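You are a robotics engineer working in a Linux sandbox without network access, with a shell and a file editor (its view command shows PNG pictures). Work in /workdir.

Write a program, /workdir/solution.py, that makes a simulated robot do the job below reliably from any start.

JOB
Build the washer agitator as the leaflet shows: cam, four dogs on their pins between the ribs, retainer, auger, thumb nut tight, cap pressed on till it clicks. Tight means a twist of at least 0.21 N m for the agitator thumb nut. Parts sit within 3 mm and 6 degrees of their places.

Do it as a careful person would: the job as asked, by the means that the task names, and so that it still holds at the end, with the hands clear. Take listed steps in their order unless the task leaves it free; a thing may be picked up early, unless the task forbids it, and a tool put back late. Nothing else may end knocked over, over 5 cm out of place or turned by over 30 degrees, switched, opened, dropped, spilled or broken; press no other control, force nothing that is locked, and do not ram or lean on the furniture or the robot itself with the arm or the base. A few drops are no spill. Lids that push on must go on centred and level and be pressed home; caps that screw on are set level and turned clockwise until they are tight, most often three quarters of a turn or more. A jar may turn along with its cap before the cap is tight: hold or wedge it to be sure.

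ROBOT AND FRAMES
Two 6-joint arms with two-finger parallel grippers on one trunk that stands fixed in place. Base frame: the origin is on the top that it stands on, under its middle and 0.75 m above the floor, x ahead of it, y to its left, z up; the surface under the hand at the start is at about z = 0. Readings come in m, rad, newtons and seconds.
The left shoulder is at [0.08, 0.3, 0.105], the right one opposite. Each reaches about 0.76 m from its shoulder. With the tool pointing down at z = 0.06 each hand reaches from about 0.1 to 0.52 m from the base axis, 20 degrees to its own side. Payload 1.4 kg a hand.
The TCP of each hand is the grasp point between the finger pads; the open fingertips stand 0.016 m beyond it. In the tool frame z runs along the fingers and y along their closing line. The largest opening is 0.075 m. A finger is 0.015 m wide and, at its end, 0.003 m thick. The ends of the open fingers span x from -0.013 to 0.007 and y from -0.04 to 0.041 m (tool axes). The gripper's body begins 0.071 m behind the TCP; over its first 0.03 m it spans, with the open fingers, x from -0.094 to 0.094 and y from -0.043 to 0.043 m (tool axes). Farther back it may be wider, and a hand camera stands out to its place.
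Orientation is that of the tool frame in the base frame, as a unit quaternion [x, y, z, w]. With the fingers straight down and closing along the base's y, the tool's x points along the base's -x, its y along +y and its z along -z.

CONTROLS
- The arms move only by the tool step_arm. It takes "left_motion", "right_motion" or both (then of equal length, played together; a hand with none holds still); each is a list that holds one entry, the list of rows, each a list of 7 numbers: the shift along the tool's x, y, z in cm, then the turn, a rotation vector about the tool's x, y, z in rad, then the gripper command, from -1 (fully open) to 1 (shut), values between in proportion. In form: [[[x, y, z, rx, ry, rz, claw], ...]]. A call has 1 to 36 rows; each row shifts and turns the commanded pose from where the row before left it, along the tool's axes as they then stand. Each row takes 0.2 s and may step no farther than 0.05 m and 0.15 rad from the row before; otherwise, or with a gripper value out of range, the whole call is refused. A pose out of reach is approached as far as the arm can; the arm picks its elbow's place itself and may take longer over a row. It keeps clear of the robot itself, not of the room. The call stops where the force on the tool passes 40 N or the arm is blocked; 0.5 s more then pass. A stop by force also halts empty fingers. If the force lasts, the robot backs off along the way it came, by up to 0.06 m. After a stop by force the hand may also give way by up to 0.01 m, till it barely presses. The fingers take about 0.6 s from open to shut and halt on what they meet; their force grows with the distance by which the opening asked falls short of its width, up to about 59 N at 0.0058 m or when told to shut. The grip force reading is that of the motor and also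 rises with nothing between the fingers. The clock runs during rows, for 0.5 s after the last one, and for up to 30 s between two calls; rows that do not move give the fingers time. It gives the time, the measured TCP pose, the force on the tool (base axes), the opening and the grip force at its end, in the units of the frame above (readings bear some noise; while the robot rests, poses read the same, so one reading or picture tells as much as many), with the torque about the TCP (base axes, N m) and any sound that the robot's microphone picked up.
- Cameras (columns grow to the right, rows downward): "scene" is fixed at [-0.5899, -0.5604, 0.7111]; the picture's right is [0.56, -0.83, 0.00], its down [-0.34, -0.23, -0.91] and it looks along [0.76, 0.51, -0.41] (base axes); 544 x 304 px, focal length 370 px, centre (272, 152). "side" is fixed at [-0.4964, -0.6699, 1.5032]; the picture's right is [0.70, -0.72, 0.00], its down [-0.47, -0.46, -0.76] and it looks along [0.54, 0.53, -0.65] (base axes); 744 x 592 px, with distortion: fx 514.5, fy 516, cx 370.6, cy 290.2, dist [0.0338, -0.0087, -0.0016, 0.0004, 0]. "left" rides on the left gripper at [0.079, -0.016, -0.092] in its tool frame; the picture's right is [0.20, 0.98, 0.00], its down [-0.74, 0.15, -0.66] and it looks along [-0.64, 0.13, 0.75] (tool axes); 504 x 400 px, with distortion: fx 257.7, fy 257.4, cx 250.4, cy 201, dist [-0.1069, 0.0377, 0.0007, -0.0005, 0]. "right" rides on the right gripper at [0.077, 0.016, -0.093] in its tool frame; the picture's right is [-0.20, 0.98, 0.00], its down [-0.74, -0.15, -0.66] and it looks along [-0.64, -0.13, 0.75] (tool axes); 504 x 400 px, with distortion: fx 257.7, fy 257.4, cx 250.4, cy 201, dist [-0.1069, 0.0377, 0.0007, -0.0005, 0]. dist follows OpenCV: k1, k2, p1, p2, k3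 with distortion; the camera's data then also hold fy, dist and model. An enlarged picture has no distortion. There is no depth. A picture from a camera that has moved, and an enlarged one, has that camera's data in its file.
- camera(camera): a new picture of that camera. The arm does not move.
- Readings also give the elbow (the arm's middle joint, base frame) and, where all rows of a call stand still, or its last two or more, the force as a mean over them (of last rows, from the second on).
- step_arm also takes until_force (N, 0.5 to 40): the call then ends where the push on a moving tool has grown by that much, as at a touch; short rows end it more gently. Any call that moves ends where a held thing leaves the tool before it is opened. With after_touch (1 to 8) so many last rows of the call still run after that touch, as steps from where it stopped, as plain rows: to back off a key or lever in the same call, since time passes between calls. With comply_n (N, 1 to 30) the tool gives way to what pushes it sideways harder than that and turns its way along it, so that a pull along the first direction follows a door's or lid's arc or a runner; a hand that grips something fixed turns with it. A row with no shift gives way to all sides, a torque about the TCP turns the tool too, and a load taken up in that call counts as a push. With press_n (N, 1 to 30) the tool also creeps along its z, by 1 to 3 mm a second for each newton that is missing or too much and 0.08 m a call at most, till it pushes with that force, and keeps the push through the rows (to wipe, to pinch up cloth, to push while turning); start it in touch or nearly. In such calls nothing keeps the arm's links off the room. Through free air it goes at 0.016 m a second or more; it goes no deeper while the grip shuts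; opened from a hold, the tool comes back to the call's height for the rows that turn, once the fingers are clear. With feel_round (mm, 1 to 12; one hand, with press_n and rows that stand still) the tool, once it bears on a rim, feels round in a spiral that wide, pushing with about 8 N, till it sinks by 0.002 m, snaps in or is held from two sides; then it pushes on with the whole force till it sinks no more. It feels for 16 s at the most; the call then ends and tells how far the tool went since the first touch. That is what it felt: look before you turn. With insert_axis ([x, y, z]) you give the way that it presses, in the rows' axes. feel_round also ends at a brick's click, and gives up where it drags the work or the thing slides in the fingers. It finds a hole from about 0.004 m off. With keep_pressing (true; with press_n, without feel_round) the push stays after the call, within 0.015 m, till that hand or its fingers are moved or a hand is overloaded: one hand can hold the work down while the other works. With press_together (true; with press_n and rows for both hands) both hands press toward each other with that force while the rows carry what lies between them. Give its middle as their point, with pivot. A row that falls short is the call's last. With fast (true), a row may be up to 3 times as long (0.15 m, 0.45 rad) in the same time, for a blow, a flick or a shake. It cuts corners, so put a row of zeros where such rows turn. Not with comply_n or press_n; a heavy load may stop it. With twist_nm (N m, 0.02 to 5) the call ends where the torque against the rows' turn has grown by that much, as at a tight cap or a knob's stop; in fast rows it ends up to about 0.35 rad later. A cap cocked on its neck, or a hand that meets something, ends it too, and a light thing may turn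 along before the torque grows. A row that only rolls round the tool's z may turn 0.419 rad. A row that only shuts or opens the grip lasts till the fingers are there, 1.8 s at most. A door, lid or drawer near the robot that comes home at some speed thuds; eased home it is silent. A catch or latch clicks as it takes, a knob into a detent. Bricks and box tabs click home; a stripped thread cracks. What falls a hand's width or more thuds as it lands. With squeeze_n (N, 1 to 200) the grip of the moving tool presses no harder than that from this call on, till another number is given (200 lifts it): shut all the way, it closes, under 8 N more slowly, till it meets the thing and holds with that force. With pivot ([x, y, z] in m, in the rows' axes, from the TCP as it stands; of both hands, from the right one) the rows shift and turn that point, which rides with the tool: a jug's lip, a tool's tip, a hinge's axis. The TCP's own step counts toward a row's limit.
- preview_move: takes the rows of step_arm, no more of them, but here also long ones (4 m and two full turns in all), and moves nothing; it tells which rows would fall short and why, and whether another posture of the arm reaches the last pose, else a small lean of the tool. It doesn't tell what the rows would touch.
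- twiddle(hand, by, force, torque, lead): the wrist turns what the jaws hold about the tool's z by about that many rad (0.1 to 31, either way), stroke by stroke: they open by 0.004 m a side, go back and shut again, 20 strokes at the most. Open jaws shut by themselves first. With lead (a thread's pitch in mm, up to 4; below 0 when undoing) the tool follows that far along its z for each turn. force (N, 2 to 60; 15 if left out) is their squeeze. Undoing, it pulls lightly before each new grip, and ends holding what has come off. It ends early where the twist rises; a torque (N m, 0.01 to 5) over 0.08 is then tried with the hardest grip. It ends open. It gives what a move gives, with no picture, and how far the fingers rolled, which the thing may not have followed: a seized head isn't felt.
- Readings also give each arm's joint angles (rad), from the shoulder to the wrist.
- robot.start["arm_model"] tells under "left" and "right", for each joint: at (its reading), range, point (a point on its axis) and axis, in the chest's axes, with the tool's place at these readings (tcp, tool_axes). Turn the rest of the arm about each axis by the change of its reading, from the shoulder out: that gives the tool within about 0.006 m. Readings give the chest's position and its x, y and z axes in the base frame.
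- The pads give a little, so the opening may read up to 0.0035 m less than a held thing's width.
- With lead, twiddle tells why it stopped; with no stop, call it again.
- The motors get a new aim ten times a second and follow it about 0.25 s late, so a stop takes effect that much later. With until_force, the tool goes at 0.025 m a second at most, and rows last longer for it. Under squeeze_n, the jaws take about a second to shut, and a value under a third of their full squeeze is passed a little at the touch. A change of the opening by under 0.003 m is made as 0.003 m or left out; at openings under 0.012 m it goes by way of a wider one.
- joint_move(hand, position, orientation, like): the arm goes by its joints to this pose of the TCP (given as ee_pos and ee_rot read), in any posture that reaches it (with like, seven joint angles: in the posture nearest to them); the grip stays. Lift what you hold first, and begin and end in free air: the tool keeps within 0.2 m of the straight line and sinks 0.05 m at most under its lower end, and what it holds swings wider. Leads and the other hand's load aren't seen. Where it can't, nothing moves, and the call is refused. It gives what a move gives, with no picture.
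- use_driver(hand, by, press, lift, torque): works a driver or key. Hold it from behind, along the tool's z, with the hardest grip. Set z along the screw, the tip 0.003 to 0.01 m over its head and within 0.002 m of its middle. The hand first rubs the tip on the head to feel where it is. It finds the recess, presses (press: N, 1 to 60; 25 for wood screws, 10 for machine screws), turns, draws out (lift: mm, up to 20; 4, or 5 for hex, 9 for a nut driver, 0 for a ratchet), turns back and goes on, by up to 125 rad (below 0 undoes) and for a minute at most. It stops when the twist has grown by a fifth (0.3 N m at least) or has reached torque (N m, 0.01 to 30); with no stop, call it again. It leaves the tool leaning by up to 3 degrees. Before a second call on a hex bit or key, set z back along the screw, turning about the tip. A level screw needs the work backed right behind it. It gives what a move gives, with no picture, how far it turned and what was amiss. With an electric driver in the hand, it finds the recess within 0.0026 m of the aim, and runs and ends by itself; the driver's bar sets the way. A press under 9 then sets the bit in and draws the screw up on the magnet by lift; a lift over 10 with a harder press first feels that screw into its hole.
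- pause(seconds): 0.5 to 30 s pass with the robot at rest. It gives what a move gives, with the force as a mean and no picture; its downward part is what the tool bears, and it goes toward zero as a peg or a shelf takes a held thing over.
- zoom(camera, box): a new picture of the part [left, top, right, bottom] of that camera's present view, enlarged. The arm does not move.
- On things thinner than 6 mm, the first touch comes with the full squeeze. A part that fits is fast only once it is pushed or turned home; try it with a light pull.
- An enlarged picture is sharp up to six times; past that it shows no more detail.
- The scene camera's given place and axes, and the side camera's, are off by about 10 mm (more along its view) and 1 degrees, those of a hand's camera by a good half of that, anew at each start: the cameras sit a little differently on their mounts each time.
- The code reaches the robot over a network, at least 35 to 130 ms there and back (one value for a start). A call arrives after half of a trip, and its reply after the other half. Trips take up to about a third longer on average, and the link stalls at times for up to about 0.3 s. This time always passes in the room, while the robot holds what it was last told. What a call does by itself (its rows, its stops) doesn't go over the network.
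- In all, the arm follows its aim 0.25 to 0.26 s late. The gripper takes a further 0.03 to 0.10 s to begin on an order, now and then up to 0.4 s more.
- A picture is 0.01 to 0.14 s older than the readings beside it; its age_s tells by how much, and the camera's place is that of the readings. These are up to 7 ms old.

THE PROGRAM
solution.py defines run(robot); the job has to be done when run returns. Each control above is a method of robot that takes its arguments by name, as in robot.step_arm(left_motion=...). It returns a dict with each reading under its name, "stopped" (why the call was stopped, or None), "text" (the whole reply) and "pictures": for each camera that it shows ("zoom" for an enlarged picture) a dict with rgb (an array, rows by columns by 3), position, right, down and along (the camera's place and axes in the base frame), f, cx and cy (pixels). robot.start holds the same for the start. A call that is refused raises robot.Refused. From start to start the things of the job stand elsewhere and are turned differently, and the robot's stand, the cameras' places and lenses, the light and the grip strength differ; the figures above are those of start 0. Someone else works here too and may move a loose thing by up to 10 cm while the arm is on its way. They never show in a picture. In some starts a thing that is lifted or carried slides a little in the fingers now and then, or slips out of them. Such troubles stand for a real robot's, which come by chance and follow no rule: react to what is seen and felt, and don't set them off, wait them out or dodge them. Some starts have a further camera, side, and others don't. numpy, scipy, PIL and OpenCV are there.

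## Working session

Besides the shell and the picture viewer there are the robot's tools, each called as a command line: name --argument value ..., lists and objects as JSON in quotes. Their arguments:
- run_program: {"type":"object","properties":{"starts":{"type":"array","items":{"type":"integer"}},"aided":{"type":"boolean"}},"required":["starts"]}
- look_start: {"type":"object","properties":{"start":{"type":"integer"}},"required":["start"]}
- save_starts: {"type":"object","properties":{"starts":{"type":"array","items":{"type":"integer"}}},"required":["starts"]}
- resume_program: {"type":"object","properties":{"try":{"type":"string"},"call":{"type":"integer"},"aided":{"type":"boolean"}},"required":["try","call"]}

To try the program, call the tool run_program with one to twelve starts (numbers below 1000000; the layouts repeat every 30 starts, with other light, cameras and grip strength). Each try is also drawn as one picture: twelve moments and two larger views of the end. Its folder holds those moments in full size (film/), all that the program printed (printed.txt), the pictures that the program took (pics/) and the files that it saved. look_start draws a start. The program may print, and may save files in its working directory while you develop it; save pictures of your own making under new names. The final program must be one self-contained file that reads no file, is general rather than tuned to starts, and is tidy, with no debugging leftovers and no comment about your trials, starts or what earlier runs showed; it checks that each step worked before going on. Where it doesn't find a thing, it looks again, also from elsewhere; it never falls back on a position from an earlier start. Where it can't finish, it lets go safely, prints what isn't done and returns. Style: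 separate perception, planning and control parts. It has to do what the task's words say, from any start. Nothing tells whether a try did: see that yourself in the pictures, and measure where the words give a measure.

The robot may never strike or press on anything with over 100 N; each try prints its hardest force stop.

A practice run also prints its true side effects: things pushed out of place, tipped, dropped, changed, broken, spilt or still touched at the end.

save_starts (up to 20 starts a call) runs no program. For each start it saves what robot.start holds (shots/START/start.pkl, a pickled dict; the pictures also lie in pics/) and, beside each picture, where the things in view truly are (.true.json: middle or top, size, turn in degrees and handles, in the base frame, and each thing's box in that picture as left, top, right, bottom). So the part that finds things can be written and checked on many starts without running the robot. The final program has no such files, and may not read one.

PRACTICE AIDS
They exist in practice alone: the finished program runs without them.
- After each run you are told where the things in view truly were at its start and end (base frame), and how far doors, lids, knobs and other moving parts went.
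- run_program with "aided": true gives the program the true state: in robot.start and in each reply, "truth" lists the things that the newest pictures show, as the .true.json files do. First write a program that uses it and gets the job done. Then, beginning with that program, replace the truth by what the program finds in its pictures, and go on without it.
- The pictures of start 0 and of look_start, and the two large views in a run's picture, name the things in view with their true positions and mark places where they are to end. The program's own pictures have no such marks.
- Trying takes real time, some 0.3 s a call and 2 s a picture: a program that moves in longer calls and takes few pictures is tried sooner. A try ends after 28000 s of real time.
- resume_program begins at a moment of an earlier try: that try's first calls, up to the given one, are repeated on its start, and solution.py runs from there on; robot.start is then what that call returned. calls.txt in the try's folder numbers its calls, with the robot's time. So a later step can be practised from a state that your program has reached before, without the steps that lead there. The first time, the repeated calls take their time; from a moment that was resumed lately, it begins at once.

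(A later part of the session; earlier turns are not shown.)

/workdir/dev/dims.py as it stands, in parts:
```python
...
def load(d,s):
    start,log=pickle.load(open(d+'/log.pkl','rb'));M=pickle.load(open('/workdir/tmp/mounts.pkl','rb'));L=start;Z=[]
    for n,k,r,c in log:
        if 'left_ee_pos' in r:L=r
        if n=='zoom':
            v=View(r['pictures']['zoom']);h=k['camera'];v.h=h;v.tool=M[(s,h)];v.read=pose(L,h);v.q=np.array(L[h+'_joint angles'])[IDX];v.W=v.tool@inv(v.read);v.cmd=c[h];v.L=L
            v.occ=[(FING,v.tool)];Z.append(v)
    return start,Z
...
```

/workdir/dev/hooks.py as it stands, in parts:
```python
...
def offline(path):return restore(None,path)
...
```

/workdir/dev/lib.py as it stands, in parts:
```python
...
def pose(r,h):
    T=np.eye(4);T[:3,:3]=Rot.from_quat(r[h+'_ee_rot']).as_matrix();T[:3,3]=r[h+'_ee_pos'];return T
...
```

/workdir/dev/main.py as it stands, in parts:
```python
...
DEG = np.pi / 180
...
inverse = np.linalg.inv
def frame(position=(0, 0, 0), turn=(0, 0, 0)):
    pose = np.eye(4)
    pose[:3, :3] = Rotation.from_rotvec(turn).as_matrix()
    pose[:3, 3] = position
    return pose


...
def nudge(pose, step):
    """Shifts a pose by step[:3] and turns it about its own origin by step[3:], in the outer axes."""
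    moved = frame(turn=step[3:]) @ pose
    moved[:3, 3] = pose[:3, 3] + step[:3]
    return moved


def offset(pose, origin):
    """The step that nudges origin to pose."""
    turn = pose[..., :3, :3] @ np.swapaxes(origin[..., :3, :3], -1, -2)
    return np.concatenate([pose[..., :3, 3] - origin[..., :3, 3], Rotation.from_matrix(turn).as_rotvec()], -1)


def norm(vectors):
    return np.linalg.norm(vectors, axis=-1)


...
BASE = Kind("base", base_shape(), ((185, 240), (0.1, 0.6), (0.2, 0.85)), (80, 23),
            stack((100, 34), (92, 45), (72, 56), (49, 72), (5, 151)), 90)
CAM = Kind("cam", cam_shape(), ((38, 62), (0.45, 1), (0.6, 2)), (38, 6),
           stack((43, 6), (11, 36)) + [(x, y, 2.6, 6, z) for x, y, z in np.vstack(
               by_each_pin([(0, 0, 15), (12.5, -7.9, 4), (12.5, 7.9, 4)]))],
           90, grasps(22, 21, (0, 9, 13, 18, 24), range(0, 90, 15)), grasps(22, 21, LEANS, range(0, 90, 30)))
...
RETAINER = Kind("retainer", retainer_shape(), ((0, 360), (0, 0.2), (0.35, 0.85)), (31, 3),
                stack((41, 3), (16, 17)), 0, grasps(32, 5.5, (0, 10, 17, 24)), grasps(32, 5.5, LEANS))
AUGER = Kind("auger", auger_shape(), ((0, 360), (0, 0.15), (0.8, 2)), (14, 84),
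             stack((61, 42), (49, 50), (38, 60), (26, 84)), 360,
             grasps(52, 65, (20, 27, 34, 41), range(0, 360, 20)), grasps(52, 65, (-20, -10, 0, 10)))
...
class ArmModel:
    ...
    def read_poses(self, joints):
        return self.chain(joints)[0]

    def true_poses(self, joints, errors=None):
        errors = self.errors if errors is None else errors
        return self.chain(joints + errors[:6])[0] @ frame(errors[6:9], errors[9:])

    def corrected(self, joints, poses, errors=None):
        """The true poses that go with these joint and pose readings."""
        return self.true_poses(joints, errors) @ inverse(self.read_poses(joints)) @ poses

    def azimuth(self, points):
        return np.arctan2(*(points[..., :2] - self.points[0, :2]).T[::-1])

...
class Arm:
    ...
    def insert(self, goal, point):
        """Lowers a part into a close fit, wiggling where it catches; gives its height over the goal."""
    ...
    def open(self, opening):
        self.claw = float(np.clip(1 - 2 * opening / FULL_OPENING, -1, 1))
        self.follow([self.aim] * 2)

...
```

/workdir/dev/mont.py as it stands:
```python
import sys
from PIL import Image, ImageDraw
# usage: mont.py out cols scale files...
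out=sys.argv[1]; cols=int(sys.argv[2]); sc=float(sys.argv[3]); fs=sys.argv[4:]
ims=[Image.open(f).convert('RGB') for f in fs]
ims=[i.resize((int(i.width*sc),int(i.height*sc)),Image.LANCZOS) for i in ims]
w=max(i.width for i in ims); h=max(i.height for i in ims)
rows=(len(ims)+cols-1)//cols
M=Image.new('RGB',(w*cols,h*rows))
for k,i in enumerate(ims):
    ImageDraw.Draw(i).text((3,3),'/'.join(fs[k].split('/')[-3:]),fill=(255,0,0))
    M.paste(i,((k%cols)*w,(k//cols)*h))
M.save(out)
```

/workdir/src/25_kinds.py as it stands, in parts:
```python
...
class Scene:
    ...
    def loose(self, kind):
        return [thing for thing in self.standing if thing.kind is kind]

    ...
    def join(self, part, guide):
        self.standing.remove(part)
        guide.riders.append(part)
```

```bash
cd /workdir && for s in 2 4 5 6 8 9 12 14; do echo "--- $s"; cat runs/027_start$s/printed.txt | cut -c1-220 | head -20; done; grep -h -E "STOP|HEARD" runs/02[4-7]*/log.txt | cut -c1-160 | sed 's/c[0-9]* //' | sort | uniq -c | sort -rn | head -20
```

```text
--- 2
c596 Trying to tighten the thumb nut: a pose is out of reach.
c602 Trying to tighten the thumb nut: a pose is out of reach.
c608 Trying to tighten the thumb nut: a pose is out of reach.
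c614 Trying to tighten the thumb nut: a pose is out of reach.
c620 Trying to tighten the thumb nut: a pose is out of reach.
c626 Trying to tighten the thumb nut: a pose is out of reach.
c630 Not done: tighten the thumb nut; set the cap on; press the cap home; take the hands away
--- 4
c493 Trying to fit the auger: the right arm was stopped: stopped in row 8 (right hand): the held thing left the tool; the commanded pose is now the measured one.
c747 Trying to set the cap on: the right arm was stopped: stopped in row 8 (right hand): the held thing left the tool; the commanded pose is now the measured one.
c765 Trying to set the cap on: the cap is not where it was.
c819 The agitator is built.
--- 5
c363 Trying to fit dog 4: a pose is out of reach.
c552 Trying to tighten the thumb nut: a pose is out of reach.
c558 Trying to tighten the thumb nut: a pose is out of reach.
c564 Trying to tighten the thumb nut: a pose is out of reach.
c570 Trying to tighten the thumb nut: a pose is out of reach.
c576 Trying to tighten the thumb nut: a pose is out of reach.
c582 Trying to tighten the thumb nut: a pose is out of reach.
c586 Not done: tighten the thumb nut; set the cap on; press the cap home; take the hands away
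--- 6
c94 Trying to fit the cam: the cam is not where it was.
c107 Trying to fit the cam: the cam is not where it was.
c120 Trying to fit the cam: the cam is not where it was.
c133 Trying to fit the cam: the cam is not where it was.
c146 Trying to fit the cam: the cam is not where it was.
c159 Trying to fit the cam: the cam is not where it was.
c163 Not done: fit the cam; fit dog 1; fit dog 2; fit dog 3; fit dog 4; fit the retainer; fit the auger; start the thumb nut; tighten the thumb nut; set the cap on; press the cap home; take the hands away
--- 8
c209 Trying to fit dog 1: the dog does not lie in its seat.
c214 Trying to fit dog 1: no grasp suits the dog.
c219 Trying to fit dog 1: no grasp suits the dog.
c224 Trying to fit dog 1: no grasp suits the dog.
c229 Trying to fit dog 1: no grasp suits the dog.
c234 Trying to fit dog 1: no grasp suits the dog.
c238 Not done: fit dog 1; fit dog 2; fit dog 3; fit dog 4; fit the retainer; fit the auger; start the thumb nut; tighten the thumb nut; set the cap on; press the cap home; take the hands away
--- 9
c583 Trying to tighten the thumb nut: a pose is out of reach.
c589 Trying to tighten the thumb nut: a pose is out of reach.
c595 Trying to tighten the thumb nut: a pose is out of reach.
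c601 Trying to tighten the thumb nut: a pose is out of reach.
c607 Trying to tighten the thumb nut: a pose is out of reach.
c613 Trying to tighten the thumb nut: a pose is out of reach.
c617 Not done: tighten the thumb nut; set the cap on; press the cap home; take the hands away
--- 12
c67 Trying to fit the cam: the left arm was stopped: stopped in row 9 (left hand): the held thing left the tool; the commanded pose is now the measured one.
c165 Trying to fit the cam: the cam is nowhere to be seen.
c262 Trying to fit the cam: the cam is nowhere to be seen.
c359 Trying to fit the cam: the cam is nowhere to be seen.
c457 Trying to fit the cam: the cam is nowhere to be seen.
c556 Trying to fit the cam: the cam is nowhere to be seen.
c560 Not done: fit the cam; fit dog 1; fit dog 2; fit dog 3; fit dog 4; fit the retainer; fit the auger; start the thumb nut; tighten the thumb nut; set the cap on; press the cap home; take the hands away
--- 14
c20 Trying to find the base: the base was not found.
c41 Trying to find the base: the base was not found.
c62 Trying to find the base: the base was not found.
c83 Trying to find the base: the base was not found.
c104 Trying to find the base: the base was not found.
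c125 Trying to find the base: the base was not found.
c129 Not done: find the base; find the parts; fit the cam; fit dog 1; fit dog 2; fit dog 3; fit dog 4; fit the retainer; fit the auger; start the thumb nut; tighten the thumb nut; set the cap on; press the cap home; take
      6   STOP stopped in row 2 (right hand): the torque grew by the amount asked; the commanded pose is now the measured one
      3   HEARD snap
      2   STOP stopped in row 8 (right hand): the held thing left the tool; the commanded pose is now the measured one
      1   STOP stopped in row 9 (left hand): the held thing left the tool; the commanded pose is now the measured one
      1   STOP stopped in row 8 (right hand): the torque grew by the amount asked; the commanded pose is now the measured one
      1   STOP stopped in row 4 (right hand): the held thing left the tool; the commanded pose is now the measured one
      1   STOP stopped in row 14 (right hand): the torque grew by the amount asked; the commanded pose is now the measured one
      1   STOP stopped in row 13 (right hand): the torque grew by the amount asked; the commanded pose is now the measured one
```

```bash
cd /workdir && cat runs/027_start14/log.txt | cut -c1-200 | head -60; ls runs/027_start14/fits | head -40
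```

```text
  #1 c1 camera_mount fingers 0.99 (4.3 7.2 1.5 y-0.0 t0.3) d [4.3 7.2 1.5] [ 0.1  0.2 -0. ] 0.2s
  #2 c2 camera_mount fingers 0.98 (8.3 -1.7 -7.7 y-0.3 t0.4) d [ 8.3 -1.7 -7.7] [ 0.4  0.  -0.3] 0.3s
== c2 find the base t=0 cpu=1 wall=01:56:54 rss=302
  #3 c6 detect base 0.1s
  #4 c8 detect base 0.1s
  #5 c10 detect base 0.6s
  #6 c12 detect base 0.1s
  #7 c14 detect base 0.5s
  #8 c16 detect base 0.1s
  #9 c18 detect base 0.1s
  #10 c20 detect base 0.1s
!! c20 Trying to find the base: the base was not found.
== c20 recover right opening 74.9
  #11 c27 detect base 0.1s
  #12 c29 detect base 0.1s
  #13 c31 detect base 0.6s
  #14 c33 detect base 0.1s
  #15 c35 detect base 0.5s
  #16 c37 detect base 0.1s
  #17 c39 detect base 0.1s
  #18 c41 detect base 0.1s
!! c41 Trying to find the base: the base was not found.
== c41 recover right opening 74.9
  #19 c48 detect base 0.1s
  #20 c50 detect base 0.1s
  #21 c52 detect base 0.6s
  #22 c54 detect base 0.1s
  #23 c56 detect base 0.4s
  #24 c58 detect base 0.1s
  #25 c60 detect base 0.1s
  #26 c62 detect base 0.1s
!! c62 Trying to find the base: the base was not found.
== c62 recover right opening 74.9
  #27 c69 detect base 0.1s
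  #28 c71 detect base 0.1s
  #29 c73 detect base 0.6s
  #30 c75 detect base 0.1s
  #31 c77 detect base 0.6s
  #32 c79 detect base 0.1s
  #33 c81 detect base 0.1s
  #34 c83 detect base 0.1s
!! c83 Trying to find the base: the base was not found.
== c83 recover right opening 74.9
  #35 c90 detect base 0.1s
  #36 c92 detect base 0.1s
  #37 c94 detect base 0.6s
  #38 c96 detect base 0.1s
  #39 c98 detect base 0.6s
  #40 c100 detect base 0.1s
  #41 c102 detect base 0.1s
  #42 c104 detect base 0.1s
!! c104 Trying to find the base: the base was not found.
== c104 recover right opening 74.9
  #43 c111 detect base 0.1s
  #44 c113 detect base 0.1s
  #45 c115 detect base 0.6s
  #46 c117 detect base 0.1s
  #47 c119 detect base 0.5s
  #48 c121 detect base 0.1s
  #49 c123 detect base 0.1s
001.jpg
001.pkl
002.jpg
002.pkl
003.jpg
003.pkl
004.jpg
004.pkl
005.jpg
005.pkl
006.jpg
006.pkl
007.jpg
007.pkl
008.jpg
008.pkl
009.jpg
009.pkl
010.jpg
010.pkl
011.jpg
011.pkl
012.jpg
012.pkl
013.jpg
013.pkl
014.jpg
014.pkl
015.jpg
015.pkl
016.jpg
016.pkl
017.jpg
017.pkl
018.jpg
018.pkl
019.jpg
019.pkl
020.jpg
020.pkl
```

```bash
cd /workdir && python3 dev/mont.py /tmp/m.png 3 0.9 runs/027_start14/fits/00{3,4,5,7}.jpg runs/027_start6/fits/0{30,31}.jpg; sed -n 25,75p runs/027_start6/log.txt | cut -c1-180
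```

```text
  #22 c34 sight cam 0.84 (298.3 348.5 9.5 y85.4 t2.6) d [-5.6  1.   1.5] [ 0.7 -2.5  1.3] 6.2s
  #23 c37 sight cam 0.86 (292.7 349.6 8.9 y88.3 t1.0) d [-2.2  0.6  0.9] [ 0.7  0.8 -0.4] 6.6s
  #24 c39 sight cam 0.84 (292.3 346.6 9.3 y89.8 t0.3) d [-1.  -1.7  1.3] [0.1 0.3 0.3] 1.5s
  #25 c41 sight cam 0.81 (294.8 348.3 7.7 y89.6 t0.2) d [ 0.2  0.6 -0.3] [ 0.1 -0.1 -0.3] 1.5s
  #26 c43 sight cam 0.84 (295.9 348.3 7.9 y89.9 t0.1) d [ 1.2  0.6 -0.1] [ 0.  -0.1  0.1] 1.8s
  #27 c45 sight cam 0.83 (295.4 348.3 8.1 y89.9 t0.1) d [0.8 0.4 0.1] [-0.  -0.1  0.2] 1.9s
   c29-45 calibrate [ 0.  -0.5 -0.1 -4.3 -1.1  5.4] [ 0.6  0.  -0.4] [-0.3  0.1 -0.1]
  #28 c47 detect retainer 0.84 (293.9 231.2 8.2 y-0.0 t0.2) 0.2s
  #29 c48 sight retainer 0.80 (293.9 231.1 8.1 y-0.0 t0.1) d [-0.  -0.1 -0.2] [-0.  -0.1  0. ] 0.2s
  #30 c48 detect dog 0.76 (385.0 366.3 8.3 y0.2 t0.0) 0.71 (393.9 320.4 0.4 y-1.3 t0.0) 0.71 (393.8 266.7 0.4 y-0.5 t0.0) 0.7s
  #31 c49 sight dog 0.89 (385.2 365.6 8.3 y-0.6 t0.1) d [ 0.1 -0.7 -0. ] [-0.1  0.  -0.8] 0.2s
  #32 c50 sight dog 0.66 (392.8 319.3 1.2 y-3.4 t0.1) d [-1.1 -1.1  0.8] [ 0.1 -0.1 -2.1] 0.2s
  #33 c51 sight dog 0.61 (392.5 265.6 0.9 y-2.9 t0.1) d [-1.3 -1.1  0.5] [ 0.1  0.  -2.5] 0.3s
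  #34 c53 detect dog 0.4s
  #35 c55 detect dog 0.62 (372.0 215.4 0.4 y3.4 t0.0) 1.2s
  #36 c56 sight dog 0.82 (366.1 216.7 7.3 y2.6 t0.1) d [-5.9  1.4  7. ] [ 0.   0.  -0.8] 0.3s
== c58 fit the cam t=118 cpu=45 wall=02:01:29 rss=836
  #37 c61 sight cam 0.78 (294.8 348.6 8.0 y-0.1 t0.2) d [0.1 0.6 0. ] [ 0.2 -0.1  0.2] 3.4s
   c65-70 settle [ 0.1 -0.2 -1.3 -2.1  4.8 -4.8] lag [-2.7  1.1 -2.8]
   c71-71 shut 20.5 mm 26 N
  #38 c73 sight_load cam 0.80 (-0.4 0.3 39.1 y-164.5 t179.8) d [-0.3  0.3  0.2] [0.2 0.  0.4] 0.3s
   c59-73 take left cam (294.8 348.6 8.0 y-0.1 t0.2)
  #39 c75 sight_load cam 0.82 (-0.4 0.3 39.2 y-164.4 t179.8) d [-0.  -0.   0.2] [-0.   0.1  0.1] 0.3s
   c80-86 lower [-1.4  1.5 -0.   5.4  0.5  1.9] lag [ 0.8 -1.9  8.6] F [ 1.7 -2.3  8. ]
  #40 c90 sight cam 0.80 (200.8 110.0 0.8 y-74.7 t0.4) d [-0.6  1.5  0.7] [-0.3  0.1  0.4] 0.8s
  #41 c94 sight cam 0.26 (182.2 116.3 6.4 y44.0 t0.3) d [-18.6   6.3   5.6] [ 0.3  0.  28.8] 3.3s
!! c94 Trying to fit the cam: the cam is not where it was.
== c94 recover right opening 36.9
  #42 c99 sight base 0.74 (208.9 -90.5 -0.8 y7.1 t0.2) d [-0.5  0.3 -0.8] [0.2 0.1 0.3] 0.3s
  #43 c102 detect cam 0.75 (199.6 108.7 2.4 y15.0 t0.2) 0.5s
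  #44 c103 sight cam 0.82 (201.3 108.4 0.5 y15.0 t0.6) d [ 1.8 -0.3 -1.8] [-0.5  0.1  0. ] 0.8s
  #45 c107 sight cam 0.28 (183.5 115.7 7.0 y16.3 t0.3) d [-17.9   7.3   6.4] [0.1 0.3 1.3] 3.2s
!! c107 Trying to fit the cam: the cam is not where it was.
== c107 recover right opening 36.9
  #46 c112 sight base 0.75 (209.4 -90.3 -0.8 y7.3 t0.1) d [ 0.5  0.2 -0. ] [ 0.1 -0.1  0.2] 0.4s
  #47 c115 detect cam 0.76 (201.1 108.9 0.4 y15.0 t0.3) 0.4s
  #48 c116 sight cam 0.84 (200.7 108.8 0.7 y14.9 t0.4) d [-0.3 -0.2  0.3] [-0.4  0.2 -0.1] 0.9s
  #49 c120 sight cam 0.38 (182.7 115.8 6.8 y13.4 t0.3) d [-18.    7.    6.1] [ 0.3 -0.  -1.5] 3.6s
!! c120 Trying to fit the cam: the cam is not where it was.
== c120 recover right opening 36.9
  #50 c125 sight base 0.76 (209.0 -89.9 -0.6 y7.3 t0.1) d [-0.4  0.4  0.2] [ 0.1 -0.   0. ] 0.4s
  #51 c128 detect cam 0.76 (201.2 108.3 0.1 y15.1 t0.2) 0.4s
  #52 c129 sight cam 0.82 (201.2 108.3 0.3 y14.9 t0.5) d [-0.  -0.   0.3] [-0.5  0.1 -0.2] 0.8s
  #53 c133 sight cam 0.28 (182.6 115.4 7.0 y-13.9 t0.4) d [-18.6   7.1   6.6] [  0.4  -0.1 -28.8] 3.4s
!! c133 Trying to fit the cam: the cam is not where it was.
== c133 recover right opening 36.9
  #54 c138 sight base 0.74 (210.1 -91.0 -0.5 y7.0 t0.0) d [ 1.1 -1.1  0.1] [ 0.   0.  -0.3] 0.3s
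  #55 c141 detect cam 0.58 (199.3 110.3 3.5 y24.0 t0.1) 0.4s
  #56 c142 sight cam 0.82 (201.7 108.9 0.7 y15.1 t0.4) d [ 2.4 -1.3 -2.8] [-0.4  0.  -8.9] 0.9s
  #57 c146 sight cam 0.20 (183.8 114.6 5.9 y15.2 t0.1) d [-17.8   5.6   5.2] [0.1 0.  0. ] 3.3s
!! c146 Trying to fit the cam: the cam is not where it was.
```

View /tmp/m.png

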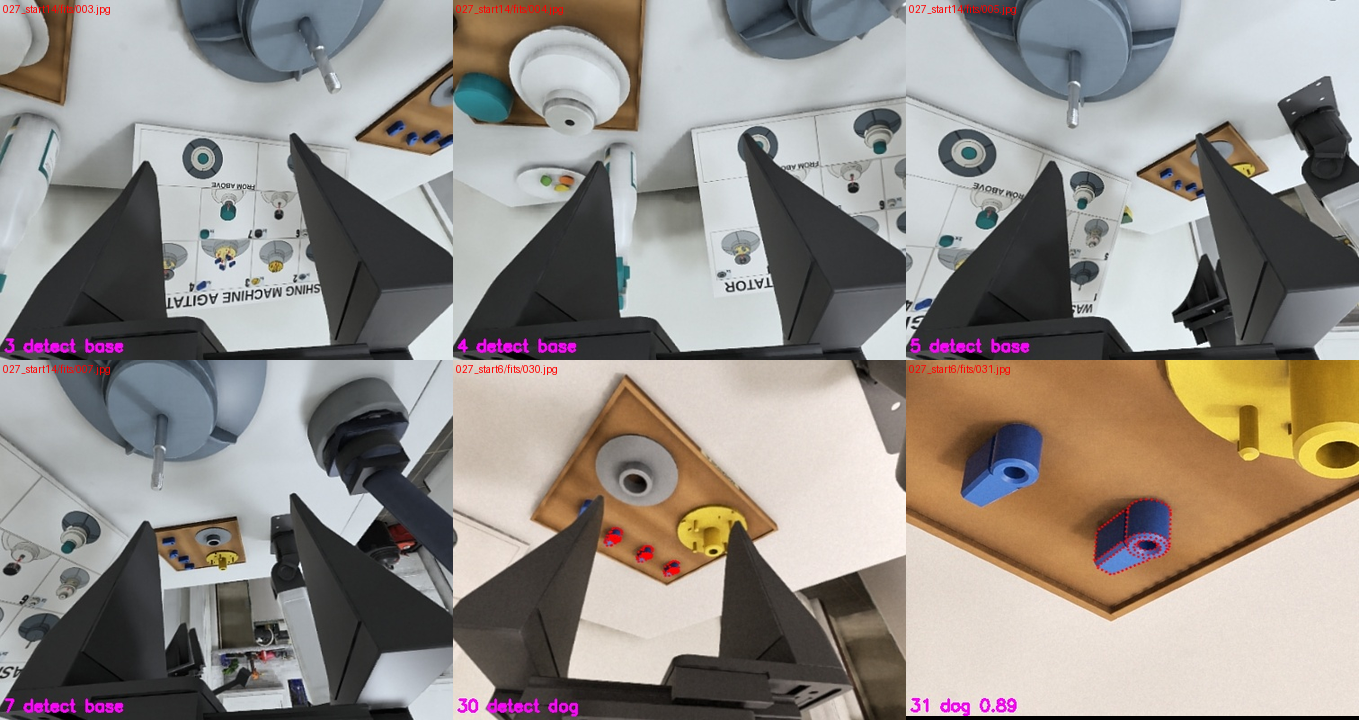

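```bash
cd /workdir && grep -n -B14 -A3 "does not lie" runs/027_start8/log.txt | cut -c1-190; tail -n 12 runs/027_start12/log.txt | cut -c1-160; grep -n -B8 -A8 "left the tool" runs/027_start12/log.txt | cut -c1-170 | head -30; ls runs/027_start12 runs/027_start12/film
```

```text
74-  #54 c172 sight dog 0.83 (164.7 6.3 2.6 y61.5 t0.5) d [15.   7.4 -2.2] [0.3 0.4 0.9] 2.5s
75-  #55 c175 sight dog 0.85 (165.2 5.4 2.3 y61.4 t0.6) d [ 0.6 -0.9 -0.3] [ 0.4  0.5 -0.1] 2.2s
76-   c179-179 settle [ 0.3 -0.5 -0.5 -2.7  0.  -2.3] lag [-0.6  2.5  3.9]
77-   c180-180 shut 25.9 mm 21 N
78-  #56 c182 sight_load dog 0.88 (0.0 -7.0 20.3 y90.0 t179.1) d [-0.3 -0.4  0.3] [0.1 0.3 0. ] 0.4s
79-   c170-182 take right dog (165.2 5.4 2.3 y61.4 t0.6)
80-  #57 c184 sight_load dog 0.88 (0.1 -7.0 20.3 y90.0 t179.1) d [0. 0. 0.] [-0.1  0.1 -0. ] 0.4s
81-  #58 c186 sight cam 0.81 (256.9 -153.2 71.6 y-38.1 t0.4) d [ 0.4 -0.5  0.3] [0.3 0.3 0.1] 1.8s
82-  #59 c189 sight_load dog 0.88 (0.0 -7.0 20.3 y90.0 t179.1) d [-0. -0.  0.] [-0.1 -0.  -0. ] 0.5s
83-  #60 c190 sight cam 0.79 (257.0 -152.5 71.4 y-38.1 t0.5) d [ 0.1  0.7 -0.1] [ 0.5  0.2 -0. ] 1.4s
84-   c191-193 settle [-0.2 -0.2 -0.9 -5.1  6.3  1.8] lag [-0.3 -0.   1.8]
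85-   c194-204 lower [-0.  -0.5  0.9 -7.   5.7 -0.1] lag [0.3 1.2 9. ] F [3.7 1.8 8.1]
86-  #61 c208 sight dog 0.54 (275.0 -129.8 76.0 y120.4 t0.0) d [-0.1 -0.4 -0.7] [ 0.   0.  -6.5] 0.8s
87-  #62 c209 sight cam 0.79 (256.2 -152.6 71.6 y-37.9 t0.4) d [-0.9 -0.2  0.2] [0.3 0.3 0.2] 0.8s
88:!! c209 Trying to fit dog 1: the dog does not lie in its seat.
89-== c209 recover right opening 34.0
90-  #63 c214 sight base 0.79 (256.1 -150.2 -0.5 y82.4 t0.4) d [-0.4  2.5  0.3] [0.3 0.2 0.2] 0.4s
91-!! c214 Trying to fit dog 1: no grasp suits the dog.
  #263 c540 detect cam 0.1s
  #264 c542 detect cam 0.1s
  #265 c544 detect cam 0.1s
  #266 c546 detect cam 0.1s
  #267 c548 detect cam 0.1s
  #268 c550 detect cam 0.1s
  #269 c552 detect cam 0.1s
  #270 c554 detect cam 0.1s
  #271 c556 detect cam 0.1s
!! c556 Trying to fit the cam: the cam is nowhere to be seen.
== c556 recover right opening 75.1
!! c560 Not done: fit the cam; fit dog 1; fit dog 2; fit dog 3; fit dog 4; fit the retainer; fit the auger; start the thumb nut; tighten the thumb nut; set the 
39-  #35 c54 detect dog 0.82 (345.2 304.4 8.4 y128.0 t0.0) 0.61 (316.4 169.0 0.9 y-5.1 t0.0) 1.0s
40-  #36 c55 sight dog 0.78 (313.5 171.7 8.2 y-6.2 t0.1) d [-2.9  2.7  7.3] [ 0.  -0.1 -1.2] 0.4s
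41-== c57 fit the cam t=116 cpu=47 wall=02:01:16 rss=875
42-  #37 c60 sight cam 0.84 (248.9 314.0 8.9 y16.3 t0.5) d [-3.1 -0.6  0.9] [0.2 0.4 0.3] 2.6s
43-   c63-63 settle [-0.4 -0.3 -0.6 -3.6  7.3  4.6] lag [0.4 0.7 2.6]
44-   c64-64 shut 20.3 mm 22 N
45-  #38 c66 sight_load cam 0.84 (-7.6 -0.1 36.4 y-179.9 t160.4) d [ 0.  -0.1  0.1] [0.  0.1 0.1] 0.3s
46-   c58-66 take left cam (248.9 314.0 8.9 y16.3 t0.5)
47:  c67 STOP stopped in row 9 (left hand): the held thing left the tool; the commanded pose is now the measured one
48:!! c67 Trying to fit the cam: the left arm was stopped: stopped in row 9 (left hand): the held thing left the tool; the commanded pose is now the measured one.
49-== c67 recover left opening 9.0
50-  #39 c73 sight base 0.84 (208.6 -78.0 0.4 y87.2 t0.2) d [-1.   0.8  0.4] [0.2 0.1 0.4] 0.3s
51-  #40 c76 detect cam 1.1s
52-  #41 c78 detect cam 1.1s
53-  #42 c80 detect cam 0.4s
54-  #43 c82 detect cam 1.0s
55-  #44 c84 detect cam 0.1s
56-  #45 c86 detect cam 0.1s
runs/027_start12:
calls.txt
film
film.png
fits
log.txt
pics
printed.txt
solution.py
state_c2.pkl
state_c27.pkl
state_c57.pkl
state_r165.pkl
state_r262.pkl
state_r359.pkl
state_r457.pkl
state_r556.pkl
state_r67.pkl

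runs/027_start12/film:
00_0s.png
01_28s.png
02_86s.png
03_112s.png
04_151s.png
05_217s.png
06_275s.png
07_384s.png
08_479s.png
09_594s.png
10_817s.png
11_868s.png
```

```bash
cd /workdir && python3 dev/mont.py /tmp/m.png 3 0.9 runs/027_start6/fits/0{41,45}.jpg runs/027_start8/fits/061.jpg runs/027_start12/fits/0{40,41,43}.jpg; grep -n -B6 -A6 "left the tool" runs/026_start1/log.txt runs/027_start4/log.txt | grep -v '!!' | cut -c1-190
```

```text
runs/026_start1/log.txt-49-   c74-77 lower [-0.2  0.9 -2.6  0.6  3.  -2. ] lag [ 1.9 -2.6  7.3] F [ 0.8 -1.3  7.7]
runs/026_start1/log.txt-50-  #41 c81 sight cam 0.76 (149.5 49.6 2.7 y-149.8 t0.8) d [-0.7  0.5  0. ] [-0.7  0.5  0. ] 0.9s
runs/026_start1/log.txt-51-  #42 c85 sight cam 0.83 (135.6 54.5 2.5 y30.1 t0.6) d [-13.9   4.8  -0.2] [ 0.5  0.1 -0. ] 3.7s
runs/026_start1/log.txt-52-  #43 c88 sight cam 0.80 (135.8 54.7 3.7 y30.2 t0.7) d [0.2 0.2 1.1] [ 0.7 -0.   0.1] 3.9s
runs/026_start1/log.txt-53-   c92-97 settle [ 0.1 -0.6 -0.1  5.2  1.4 -1.2] lag [ 1.3 -0.8  1.7]
runs/026_start1/log.txt-54-   c98-98 shut 20.8 mm 22 N
runs/026_start1/log.txt:55:  c99 STOP stopped in row 4 (right hand): the held thing left the tool; the commanded pose is now the measured one
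runs/026_start1/log.txt-57-== c99 recover right opening 0.0
runs/026_start1/log.txt-58-  #44 c104 sight base 0.78 (184.5 -124.8 0.4 y9.8 t0.3) d [ 0.  -0.4  0.4] [ 0.2 -0.1  0.1] 0.4s
runs/026_start1/log.txt-59-  #45 c107 detect cam 0.77 (147.1 50.2 2.1 y32.4 t0.3) 0.5s
runs/026_start1/log.txt-60-  #46 c108 sight cam 0.77 (147.1 50.1 2.3 y32.2 t0.8) d [ 0.  -0.1  0.2] [-0.6  0.6 -0.3] 1.0s
runs/026_start1/log.txt-61-  #47 c112 sight cam 0.84 (133.6 54.7 2.6 y32.2 t0.7) d [-13.5   4.6   0.2] [0.6 0.1 0. ] 3.5s
runs/026_start1/log.txt-62-  #48 c115 sight cam 0.81 (133.0 54.7 3.1 y32.2 t0.6) d [-0.5 -0.   0.5] [0.6 0.1 0.1] 3.9s
--
runs/027_start4/log.txt-188-== c482 fit the auger t=676 cpu=159 wall=02:15:15 rss=941
runs/027_start4/log.txt-189-  #114 c485 sight auger 0.70 (284.2 -422.3 4.9 y-104.4 t0.9) d [ 2.1 -0.4 -1.5] [-0.8  0.2  1.4] 0.4s
runs/027_start4/log.txt-190-   c489-489 settle [-0.2 -0.1  0.2  7.4  0.9 -0.5] lag [ 0.6 -0.5  1.2]
runs/027_start4/log.txt-191-   c490-490 shut 51.0 mm 25 N
runs/027_start4/log.txt-192-  #115 c492 sight_load auger 0.69 (29.5 -0.4 77.5 y-23.2 t151.5) d [-0.5 -0.4  1.2] [-0.4  0.9 -0.3] 0.2s
runs/027_start4/log.txt-193-   c483-492 take right auger (284.2 -422.3 4.9 y-104.4 t0.9)
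runs/027_start4/log.txt:194:  c493 STOP stopped in row 8 (right hand): the held thing left the tool; the commanded pose is now the measured one
runs/027_start4/log.txt-196-== c493 recover right opening 26.7
runs/027_start4/log.txt-197-  #116 c498 sight base 0.65 (179.3 -110.7 0.7 y77.7 t0.5) d [-1.5  0.9  2.1] [ 0.5 -0.1  0.1] 0.3s
runs/027_start4/log.txt-198-  #117 c500 detect auger 0.6s
runs/027_start4/log.txt-199-  #118 c502 detect auger 1.5s
runs/027_start4/log.txt-200-  #119 c504 detect auger 1.2s
runs/027_start4/log.txt-201-  #120 c506 detect auger 0.47 (290.1 -364.2 9.4 y-29.5 t0.2) 1.2s
--
runs/027_start4/log.txt-310-== c736 set the cap on t=1068 cpu=188 wall=02:31:28 rss=941
runs/027_start4/log.txt-311-  #152 c739 sight cap 0.64 (330.1 -532.1 6.1 y-44.7 t0.5) d [ 0.3  0.5 -2.6] [-0.3  0.4  0.3] 0.6s
runs/027_start4/log.txt-312-   c743-743 settle [-0.5  0.3 -0.8  5.2  6.7  2.1] lag [ 1.  -1.2  4.7]
runs/027_start4/log.txt-313-   c744-744 shut 52.2 mm 22 N
runs/027_start4/log.txt-314-  #153 c746 sight_load cap 0.82 (4.7 -0.7 31.7 y178.5 t163.1) d [ 0.5 -0.7  0.4] [ 0.9 -0.6 -1.7] 0.3s
runs/027_start4/log.txt-315-   c737-746 take right cap (330.1 -532.1 6.1 y-44.7 t0.5)
runs/027_start4/log.txt:316:  c747 STOP stopped in row 8 (right hand): the held thing left the tool; the commanded pose is now the measured one
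runs/027_start4/log.txt-318-== c747 recover right opening 27.6
runs/027_start4/log.txt-319-  #154 c751 sight base 0.56 (180.7 -113.9 1.8 y79.0 t0.2) d [ 2.1 -1.2  1.3] [0.2 0.1 0.5] 0.3s
runs/027_start4/log.txt-320-  #155 c753 sight_load cap 0.07 (0.4 -0.5 28.5 y178.6 t159.8) d [-4.3  0.2 -3.2] [-0.   3.3  0.2] 0.3s
runs/027_start4/log.txt-321-  #156 c753 sight_load cap 0.11 (-6.8 0.4 23.7 y176.4 t147.8) d [-11.5   1.1  -8.1] [ 0.8 15.3 -2.1] 2.7s
runs/027_start4/log.txt-322-   c756-761 lower [ 0.8  0.   7.9 -0.9  1.   0.8] lag [-0.4 -1.2  3.8] F [0.  0.3 2.6]
runs/027_start4/log.txt-323-  #157 c765 sight cap 0.07 (326.4 -529.5 -0.0 y-45.0 t0.1) d [-2.9  2.6  1.7] [-0.1 -0.1  0. ] 0.2s
```

View /tmp/m.png

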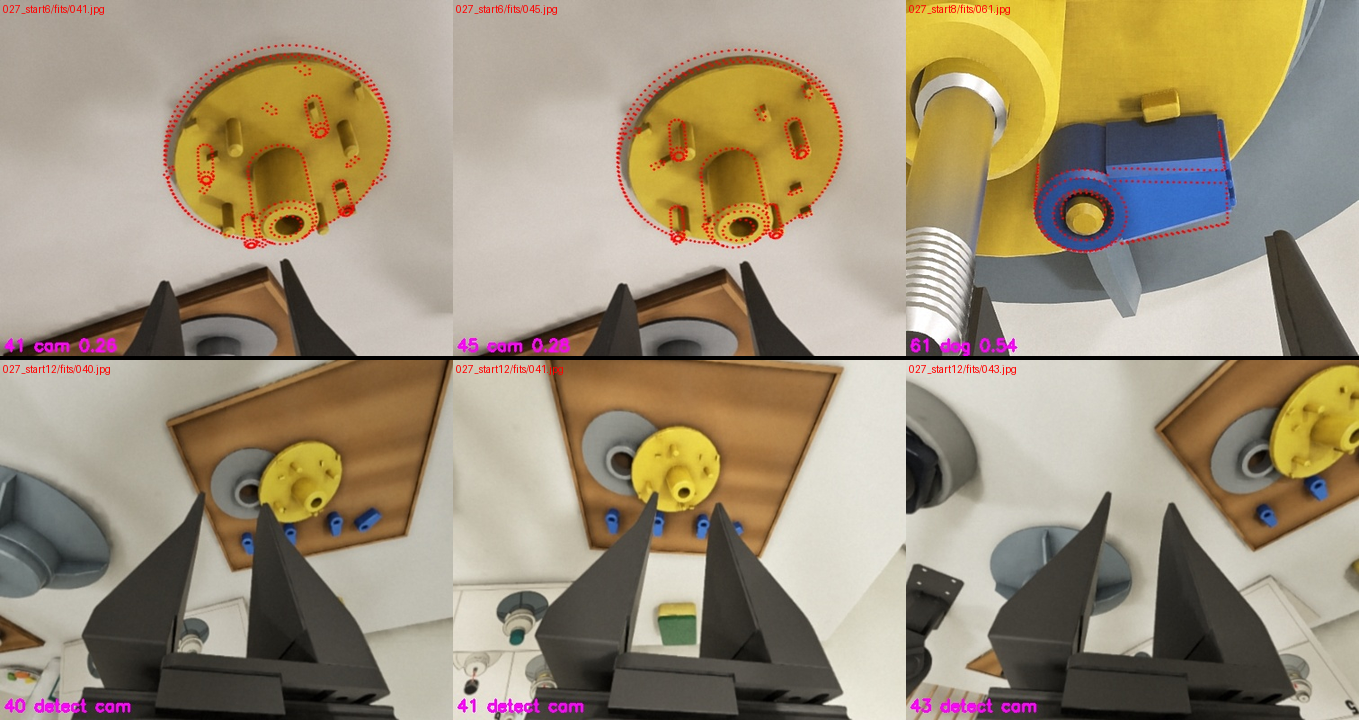

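```bash
cd /workdir && cat dev/layouts.py | head -30; cat > dev/frames.py <<'E'
import sys,glob,json,re
sys.path.insert(0,'/workdir/dev')
from hooks import *
def truth(s):
    out={}
    for f in glob.glob('shots/%d/pics/*.true.json'%(s%30))+glob.glob('shots/%d/*.true.json'%(s%30)):
        d=json.load(open(f));d=d['things'] if isinstance(d,dict) and 'things' in d else d
        for t in d:out[t['name']]=t
    return out
for run in sys.argv[1:]:
    s=int(run.split('start')[1]);fs=sorted(glob.glob(run+'/state_c*.pkl'),key=lambda f:int(re.findall(r'c(\d+)',f)[-1]))
    if len(fs)<3:continue
    job=offline(fs[2]);T=truth(s);row=[]
    for name,kind,w in(('base',BASE,job.right),('auger',AUGER,job.right),('cam',CAM,job.left),('retainer',RETAINER,job.left)):
        t=[v for k,v in T.items() if k.endswith(name) or (name in k and 'leaflet' not in k and 'board' not in k)][0]
        c=np.array(t.get('centre') or t.get('middle'));p=job.scene.loose(kind)[0].pose[:3,3];m=w.arm.model
        row.append('%s az%+.1f r%+.0f'%(name,(m.azimuth(p)-m.azimuth(c))/DEG,1e3*(norm(p[:2]-m.points[0,:2])-norm(c[:2]-m.points[0,:2]))))
    print(s,' | '.join(row),job.left.arm.model.errors[:6]/DEG,job.right.arm.model.errors[:6]/DEG)
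E
python3 dev/frames.py runs/026_start1 runs/027_*
```

```text
import json,glob,pickle
import numpy as np
def truth(s):
    th={}
    for f in sorted(glob.glob(f'/workdir/shots/{s}/pics/*.true.json')):
        for t in json.load(open(f))['things']:
            th[(t['name'],tuple(t['centre']))]=t
    return list(th.values())
if __name__=='__main__':
  for s in range(30):
    T=truth(s)
    st=pickle.load(open(f'shots/{s}/start.pkl','rb'))
    g=lambda n:[ (t['centre'][0],t['centre'][1],int(t.get('yaw',0))) for t in T if t['name']==n]
    print(s,'side' in st['pictures'],np.round(st['left_ee_pos'][:2],2),np.round(st['right_ee_pos'][:2],2),'base',g('agitator base'),'dogb',g('dog parts board'),'augb',g('auger parts board'),'spray',g('spray bottle'),'leaf',g('washing machine agitator leaflet'),len(g('agitator dog')))
    szs={(t['name'],tuple(t.get('size',[])),t.get('tilt')) for t in T if 'agit' in t['name'] or 'dog' in t['name']}
    if s==0: s0=szs
    if szs-s0: print('   ',szs-s0)
  print({t['name'] for s in range(30) for t in truth(s)})
1 base az+11.2 r-55 | auger az-1.2 r-10 | cam az+0.3 r-3 | retainer az+0.3 r-2 [ 0.  -0.3  0.   0.7  1.2  1.2] [ 0.   0.   0.8  2.2 -1.3 -2.3]
12 base az-0.7 r+5 | auger az+0.6 r+5 | cam az+0.3 r-6 | retainer az-0.8 r-6 [-0.  -0.1 -0.3  1.9  0.3  0.4] [-0.   0.3  0.3 -1.7 -0.5 -0.3]
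2 base az+1.7 r-7 | auger az-2.3 r-14 | cam az-8.7 r+34 | retainer az-1.1 r+6 [ 0.  -0.5 -0.  -1.3 -1.3  1.1] [-0.  -0.4  0.9  3.   3.   0. ]
4 base az-1.2 r-0 | auger az-3.4 r+1 | cam az+1.1 r-14 | retainer az-0.7 r-12 [ 0.  -0.2  0.5  2.8  1.2 -5.4] [ 0.   0.4  0.3 -0.   3.  -1.7]
5 base az-19.7 r+34 | auger az-2.7 r-8 | cam az+0.0 r-10 | retainer az-0.7 r-10 [ 0.  -0.2  0.3  2.2  0.  -2.6] [ 0.  -0.5  0.7  2.1  2.4 -1.2]
6 base az-0.1 r+5 | auger az+0.5 r+3 | cam az-2.2 r+17 | retainer az-0.2 r+19 [ 0.  -0.5 -0.1 -4.3 -1.1  5.4] [-0.   0.3  0.7 -1.7 -1.3 -0.2]
8 base az-0.2 r+3 | auger az-0.3 r+0 | cam az-0.9 r-14 | retainer az-2.4 r-11 [ 0.  -0.5  0.8  2.7 -0.4  0.1] [ 0.   0.3 -0.1 -0.4 -0.5 -2.1]
9 base az+2.2 r-0 | auger az+0.1 r-9 | cam az+0.1 r+0 | retainer az+0.2 r+0 [ 0.  -0.2 -0.3  0.3  0.3  0.1] [-0.   0.1  0.3  1.6 -1.7 -1.8]
```

```bash
cd /workdir && cat > dev/frames2.py <<'E'
import sys,glob,json,re
sys.path.insert(0,'/workdir/dev')
from hooks import *
from layouts import truth
for run in sys.argv[1:]:
    s=int(run.split('start')[1]);fs=sorted(glob.glob(run+'/state_c*.pkl'),key=lambda f:int(re.findall(r'c(\d+)',f)[-1]))
    if len(fs)<3:continue
    job=offline(fs[2]);T=truth(s%30)
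    for name,w in(('agitator base',job.right),('cam',job.left)):
        t=[v for v in T if v['name'].endswith(name)][0];m=w.arm.model
        J,P,S,W,L=zip(*m.sightings);J,P,S,W=map(np.array,(J,P,S,W))
        if len(set(L))>1 or norm(L[0].pose[:2,3]-t['centre'][:2])>.025:continue
        lm=L[0].pose.copy();lm[:2,3]=t['centre'][:2]
        e=offset(lm@inverse(S),P)
        out='%2d %-5s tcp err %s sd %s rot %s'%(s,w.arm.hand,e[:,:3].mean(0)*1e3,e[:,:3].std(0)*1e3,e[:,3:].mean(0)/DEG)
        def mis(u,doubt):
            ex=inverse(m.corrected(J,P,u[:12]))@nudge(lm,np.r_[u[13],u[14],0,0,0,u[12]])
            return np.r_[(W@offset(ex,S)[...,None]).ravel(),u[:12]/doubt,u[13:]/.0004]
        for doubt in(np.r_[[.06]*6,[.0015]*3,[.008]*3],np.r_[[.06]*6,[.02]*3,[.06]*3]):
            r=least_squares(mis,np.zeros(15),args=(doubt,),x_scale=.01)
            out+='\n      cost %.0f %s %s %s'%(r.cost,r.x[:6]/DEG,r.x[6:9]*1e3,r.x[9:12]/DEG)
        print(out)
E
python3 dev/frames2.py runs/027_start{2,4,5,6,8,9,12}
```

```text
 2 right tcp err [  8.1 -12.9  -5. ] sd [8.2 2.5 2.8] rot [-4.2 -0.9 -1. ]
      cost 67 [-1.9  0.4  0.2  2.9  3.   0.1] [-2.   2.   2.2] [ 0.6 -0.  -0.1]
      cost 62 [-2.   0.4 -0.   3.1  2.9  0.1] [-1.8  3.   3.1] [0.8 0.  0. ]
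 4 right tcp err [ 4.6 -2.9 -3.7] sd [2.9 1.  1.7] rot [-2.4 -2.8 -0. ]
      cost 6 [ 1.1  0.6  0.3 -0.1  2.9 -1.9] [ 1.3 -1.1  0.2] [0.3 0.  0. ]
      cost 4 [ 0.2  1.5  0.2 -0.5  2.1 -2. ] [ 4.  -5.5 -1.8] [-0.  -0.6 -1.8]
 4 left  tcp err [-0.3  2.2 -1.7] sd [4.3 3.9 1.9] rot [ 2.4  2.5 -5.3]
      cost 139 [ 1.   2.3 -3.7  4.3  1.2 -5.2] [ 1.2  0.3 11.7] [0.1 0.2 0.1]
      cost 80 [ 0.9  3.  -6.5  6.4  1.1 -2.3] [ 2.2  2.2 22.2] [-0.   0.2  2.3]
 5 left  tcp err [-0.4  0.1 -0.8] sd [1.7 3.6 1.3] rot [ 0.6  2.  -2.5]
      cost 70 [ 0.1  1.5 -2.5  3.3  0.  -2.5] [ 1.  -0.1  7.3] [-0.1 -0.1  0. ]
      cost 54 [ 0.1  1.7 -3.2  3.7  0.  -1.4] [1.5 1.  9.6] [-0.1 -0.1  1.3]
 6 right tcp err [-4.8  3.4 -1.2] sd [3.3 1.3 2. ] rot [ 0.8 -0.3  0.4]
      cost 49 [ 0.1 -0.4  1.3 -1.6 -1.3  0.6] [ 0.8  2.4 -4. ] [ 1.1 -0.1 -0.2]
      cost 37 [ 0.1 -0.8  2.7 -2.6 -1.3  0.3] [-1.3  3.3 -8.9] [ 1.3 -0.2  0.2]
 6 left  tcp err [-1.3  2.4  0.2] sd [3.4 6.9 2.1] rot [-0.8 -4.8  5.2]
      cost 215 [-2.1 -2.8  4.1 -5.9 -1.1  5.4] [  0.4  -0.3 -10.8] [-0.2 -0.1 -0.1]
      cost 181 [-2.1 -2.9  4.7 -6.5 -1.1  2.8] [ -0.2  -2.5 -13.5] [-0.2 -0.1 -2.8]
 8 right tcp err [-2.2  0.1 -0.2] sd [2.  0.5 0.9] rot [-0.4 -0.7  2. ]
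      cost 9 [ 0.2 -0.1  0.2 -0.3 -0.5 -2.2] [ 1.3  0.1 -1.3] [ 0.3 -0.3 -0. ]
      cost 8 [ 0.2 -0.1  0.4 -0.5 -0.6 -1. ] [ 1.2 -0.3 -2.2] [ 0.4 -0.3 -1. ]
 8 left  tcp err [ 0.1  1.8 -2.3] sd [1.1 4.5 1.4] rot [0.  2.8 0.1]
      cost 129 [-0.8  2.3 -3.9  4.5 -0.3 -0.1] [ 0.7  0.3 13.9] [-0.1  0.2 -0. ]
      cost 55 [-0.8  3.  -6.6  6.5 -0.3 -0.1] [ 1.8  0.5 23.6] [-0.1  0.2  0.1]
 9 right tcp err [ 3.  -7.6 -3.6] sd [1.6 4.8 2. ] rot [-0.6  1.5  2.4]
      cost 39 [-2.1  0.1  0.3  1.6 -1.7 -1.8] [ 0.1 -0.8  1.3] [-0.  -0.1  0. ]
      cost 38 [-2.1  0.2 -0.1  1.9 -1.7 -1. ] [ 0.7 -2.   2.5] [-0.2 -0.1 -0.9]
 9 left  tcp err [-0.2  0.4 -0. ] sd [0.9 0.8 0.4] rot [ 0.2 -0.3  0.1]
      cost 11 [ 0.1 -0.2 -0.3  0.3  0.3  0.1] [ 1.2 -0.1  1.6] [-0.   0.1  0. ]
      cost 10 [ 0.1 -0.1 -0.4  0.3  0.3  0.1] [ 1.3 -0.2  2. ] [-0.   0.  -0.1]
12 right tcp err [-4.5  4.  -0.3] sd [2.6 1.4 1.3] rot [ 0.2 -1.   0.2]
      cost 28 [ 0.7 -0.3  1.  -1.7 -0.5  0.1] [ 1.2  2.  -3.1] [ 0.9  0.3 -0.1]
      cost 21 [ 0.6 -0.5  1.4 -1.9 -0.6  0.1] [ 0.7  2.9 -4.6] [ 1.1  0.3 -0. ]
12 left  tcp err [-0.7 -0.3 -0.4] sd [1.  2.6 0.8] rot [-0.1  1.3  0.4]
      cost 34 [ 0.3  0.9 -2.   2.6  0.3  0.2] [0.7 0.1 7. ] [ 0.3 -0.1 -0. ]
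      cost 17 [ 0.3  1.  -3.   3.3  0.3  0.1] [ 1.   0.  10.9] [ 0.3 -0.  -0.1]
```

```bash
cd /workdir && cat > dev/frames2.py <<'E'
import sys,glob,json,re
sys.path.insert(0,'/workdir/dev')
from hooks import *
from layouts import truth
for run in sys.argv[1:]:
    s=int(run.split('start')[1]);fs=sorted(glob.glob(run+'/state_c*.pkl'),key=lambda f:int(re.findall(r'c(\d+)',f)[-1]))
    if len(fs)<3:continue
    job=offline(fs[2]);T=truth(s%30)
    for name,w in(('agitator base',job.right),('cam',job.left)):
        t=[v for v in T if v['name'].endswith(name)][0];m=w.arm.model
        J,P,S,W,L=zip(*m.sightings);J,P,S,W=map(np.array,(J,P,S,W))
        if len(set(L))>1 or norm(L[0].pose[:2,3]-t['centre'][:2])>.025:continue
        lm=L[0].pose.copy();lm[:2,3]=t['centre'][:2]
        out='%2d %-5s'%(s,w.arm.hand)
        def mis(u,doubt):
            ex=inverse(frame(u[15:18])@m.corrected(J,P,u[:12]))@nudge(lm,np.r_[u[13],u[14],0,0,0,u[12]])
            return np.r_[(W@offset(ex,S)[...,None]).ravel(),u[:12]/doubt,u[13:15]/.0004,u[15:18]/.03]
        r=least_squares(mis,np.zeros(18),args=(m.DOUBT,),x_scale=.01)
        h=m.home[None];d=offset(m.true_poses(h,r.x[:12]),m.read_poses(h))[0,:3]
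        out+=' cost %3.0f %s %s %s shift %s home %s'%(r.cost,r.x[:6]/DEG,r.x[6:9]*1e3,r.x[9:12]/DEG,r.x[15:]*1e3,d*1e3)
        print(out)
E
python3 dev/frames2.py runs/027_start{2,4,5,6,8,9,12} runs/026_start1 runs/024_start0
```

```text
 2 right cost  38 [-0.  -0.1 -0.4  3.9  3.1 -0.1] [-1.5  1.1 -2.4] [ 0.5  0.  -0.1] shift [ 9.6  1.3 -7.2] home [-11.  -10.7   7.7]
 4 right cost   6 [ 0.   0.5 -0.6  0.9  2.9 -1.9] [ 0.4 -1.1 -0.1] [ 0.3 -0.   0. ] shift [-2.9  3.8 -3.9] home [ -1.4 -11.1   0.3]
 4 left  cost  19 [ 0.  -0.3 -0.6  3.9  1.1 -5.3] [ 0.6  0.2 -0.3] [-0.   0.1  0.1] shift [13.1 -6.5 -5.7] home [-14.4   7.7   7.4]
 5 left  cost   9 [-0.  -0.3 -0.7  3.3  0.  -2.9] [ 0.6  0.  -1. ] [ 0.  -0.1  0.1] shift [10.7 -2.3 -5.8] home [-11.7   2.5   8.1]
 6 right cost  37 [ 0.   0.7 -1.3 -0.2 -1.4 -0.2] [-1.6  2.  -3.7] [ 0.8 -0.1 -0.1] shift [-3.  -3.7 -9.4] home [7.4 5.7 4.4]
 6 left  cost  13 [-0.  -0.6 -0.5 -3.8 -1.1  5.3] [ 0.3  0.1 -1. ] [-0.4  0.1 -0.2] shift [-18.3   4.8  -3.2] home [17.7 -7.2  4.3]
 8 right cost   7 [ 0.   0.3 -0.  -0.4 -0.5 -2.1] [ 0.4  0.1 -0.3] [ 0.3 -0.3 -0.1] shift [-2.9 -1.  -0. ] home [ 1.4 -0.  -1.4]
 8 left  cost  13 [-0.  -0.4 -1.4  4.8 -0.4  0.2] [0.4 0.2 0.1] [-0.2  0.1 -0. ] shift [ 15.    1.3 -10. ] home [-15.   -0.9  11.3]
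 9 right cost  39 [-0.   0.1  0.5  1.4 -1.7 -1.7] [ 0.1 -0.9  1.7] [-0.  -0.1  0. ] shift [ 8.  -5.9  1.2] home [-8.   2.7 -2.3]
 9 left  cost   8 [ 0.  -0.6 -0.8  1.2  0.3 -0. ] [ 0.8 -0.2  0.1] [0.  0.1 0. ] shift [ 1.3 -0.4 -5.5] home [-2.8  0.7  7.2]
12 right cost  19 [ 0.   0.3  0.  -1.4 -0.5 -0.2] [-0.3  1.6 -1.5] [ 0.7  0.3 -0.1] shift [-5.6 -2.  -1.9] home [ 6.  -0.4 -0.9]
12 left  cost   5 [ 0.  -0.3 -0.9  2.6  0.2  0.3] [0.5 0.  0.1] [ 0.2 -0.1 -0. ] shift [ 6.8 -0.4 -5.2] home [-8.   0.5  6.7]
 1 left  cost  10 [ 0.  -0.4 -0.9  1.7  1.2  0.9] [ 0.5  0.2 -0.2] [-0.1 -0.  -0. ] shift [ 2.7 -1.9 -5.2] home [-4.   2.9  7.1]
 0 right cost  17 [ 0.  -0.1  1.3 -1.7 -0.4  1.2] [ 0.4  0.4 -0.8] [-0.1  0.   0. ] shift [-3.2 -3.4  4.4] home [ 1.3  2.5 -4.6]
 0 left  cost  15 [ 0.  -0.7 -0.5 -1.3  2.2  2.7] [ 0.3  0.2 -1. ] [-0.4 -0.5 -0.1] shift [-7.3 -2.9 -4. ] home [7.  4.4 5.2]
```

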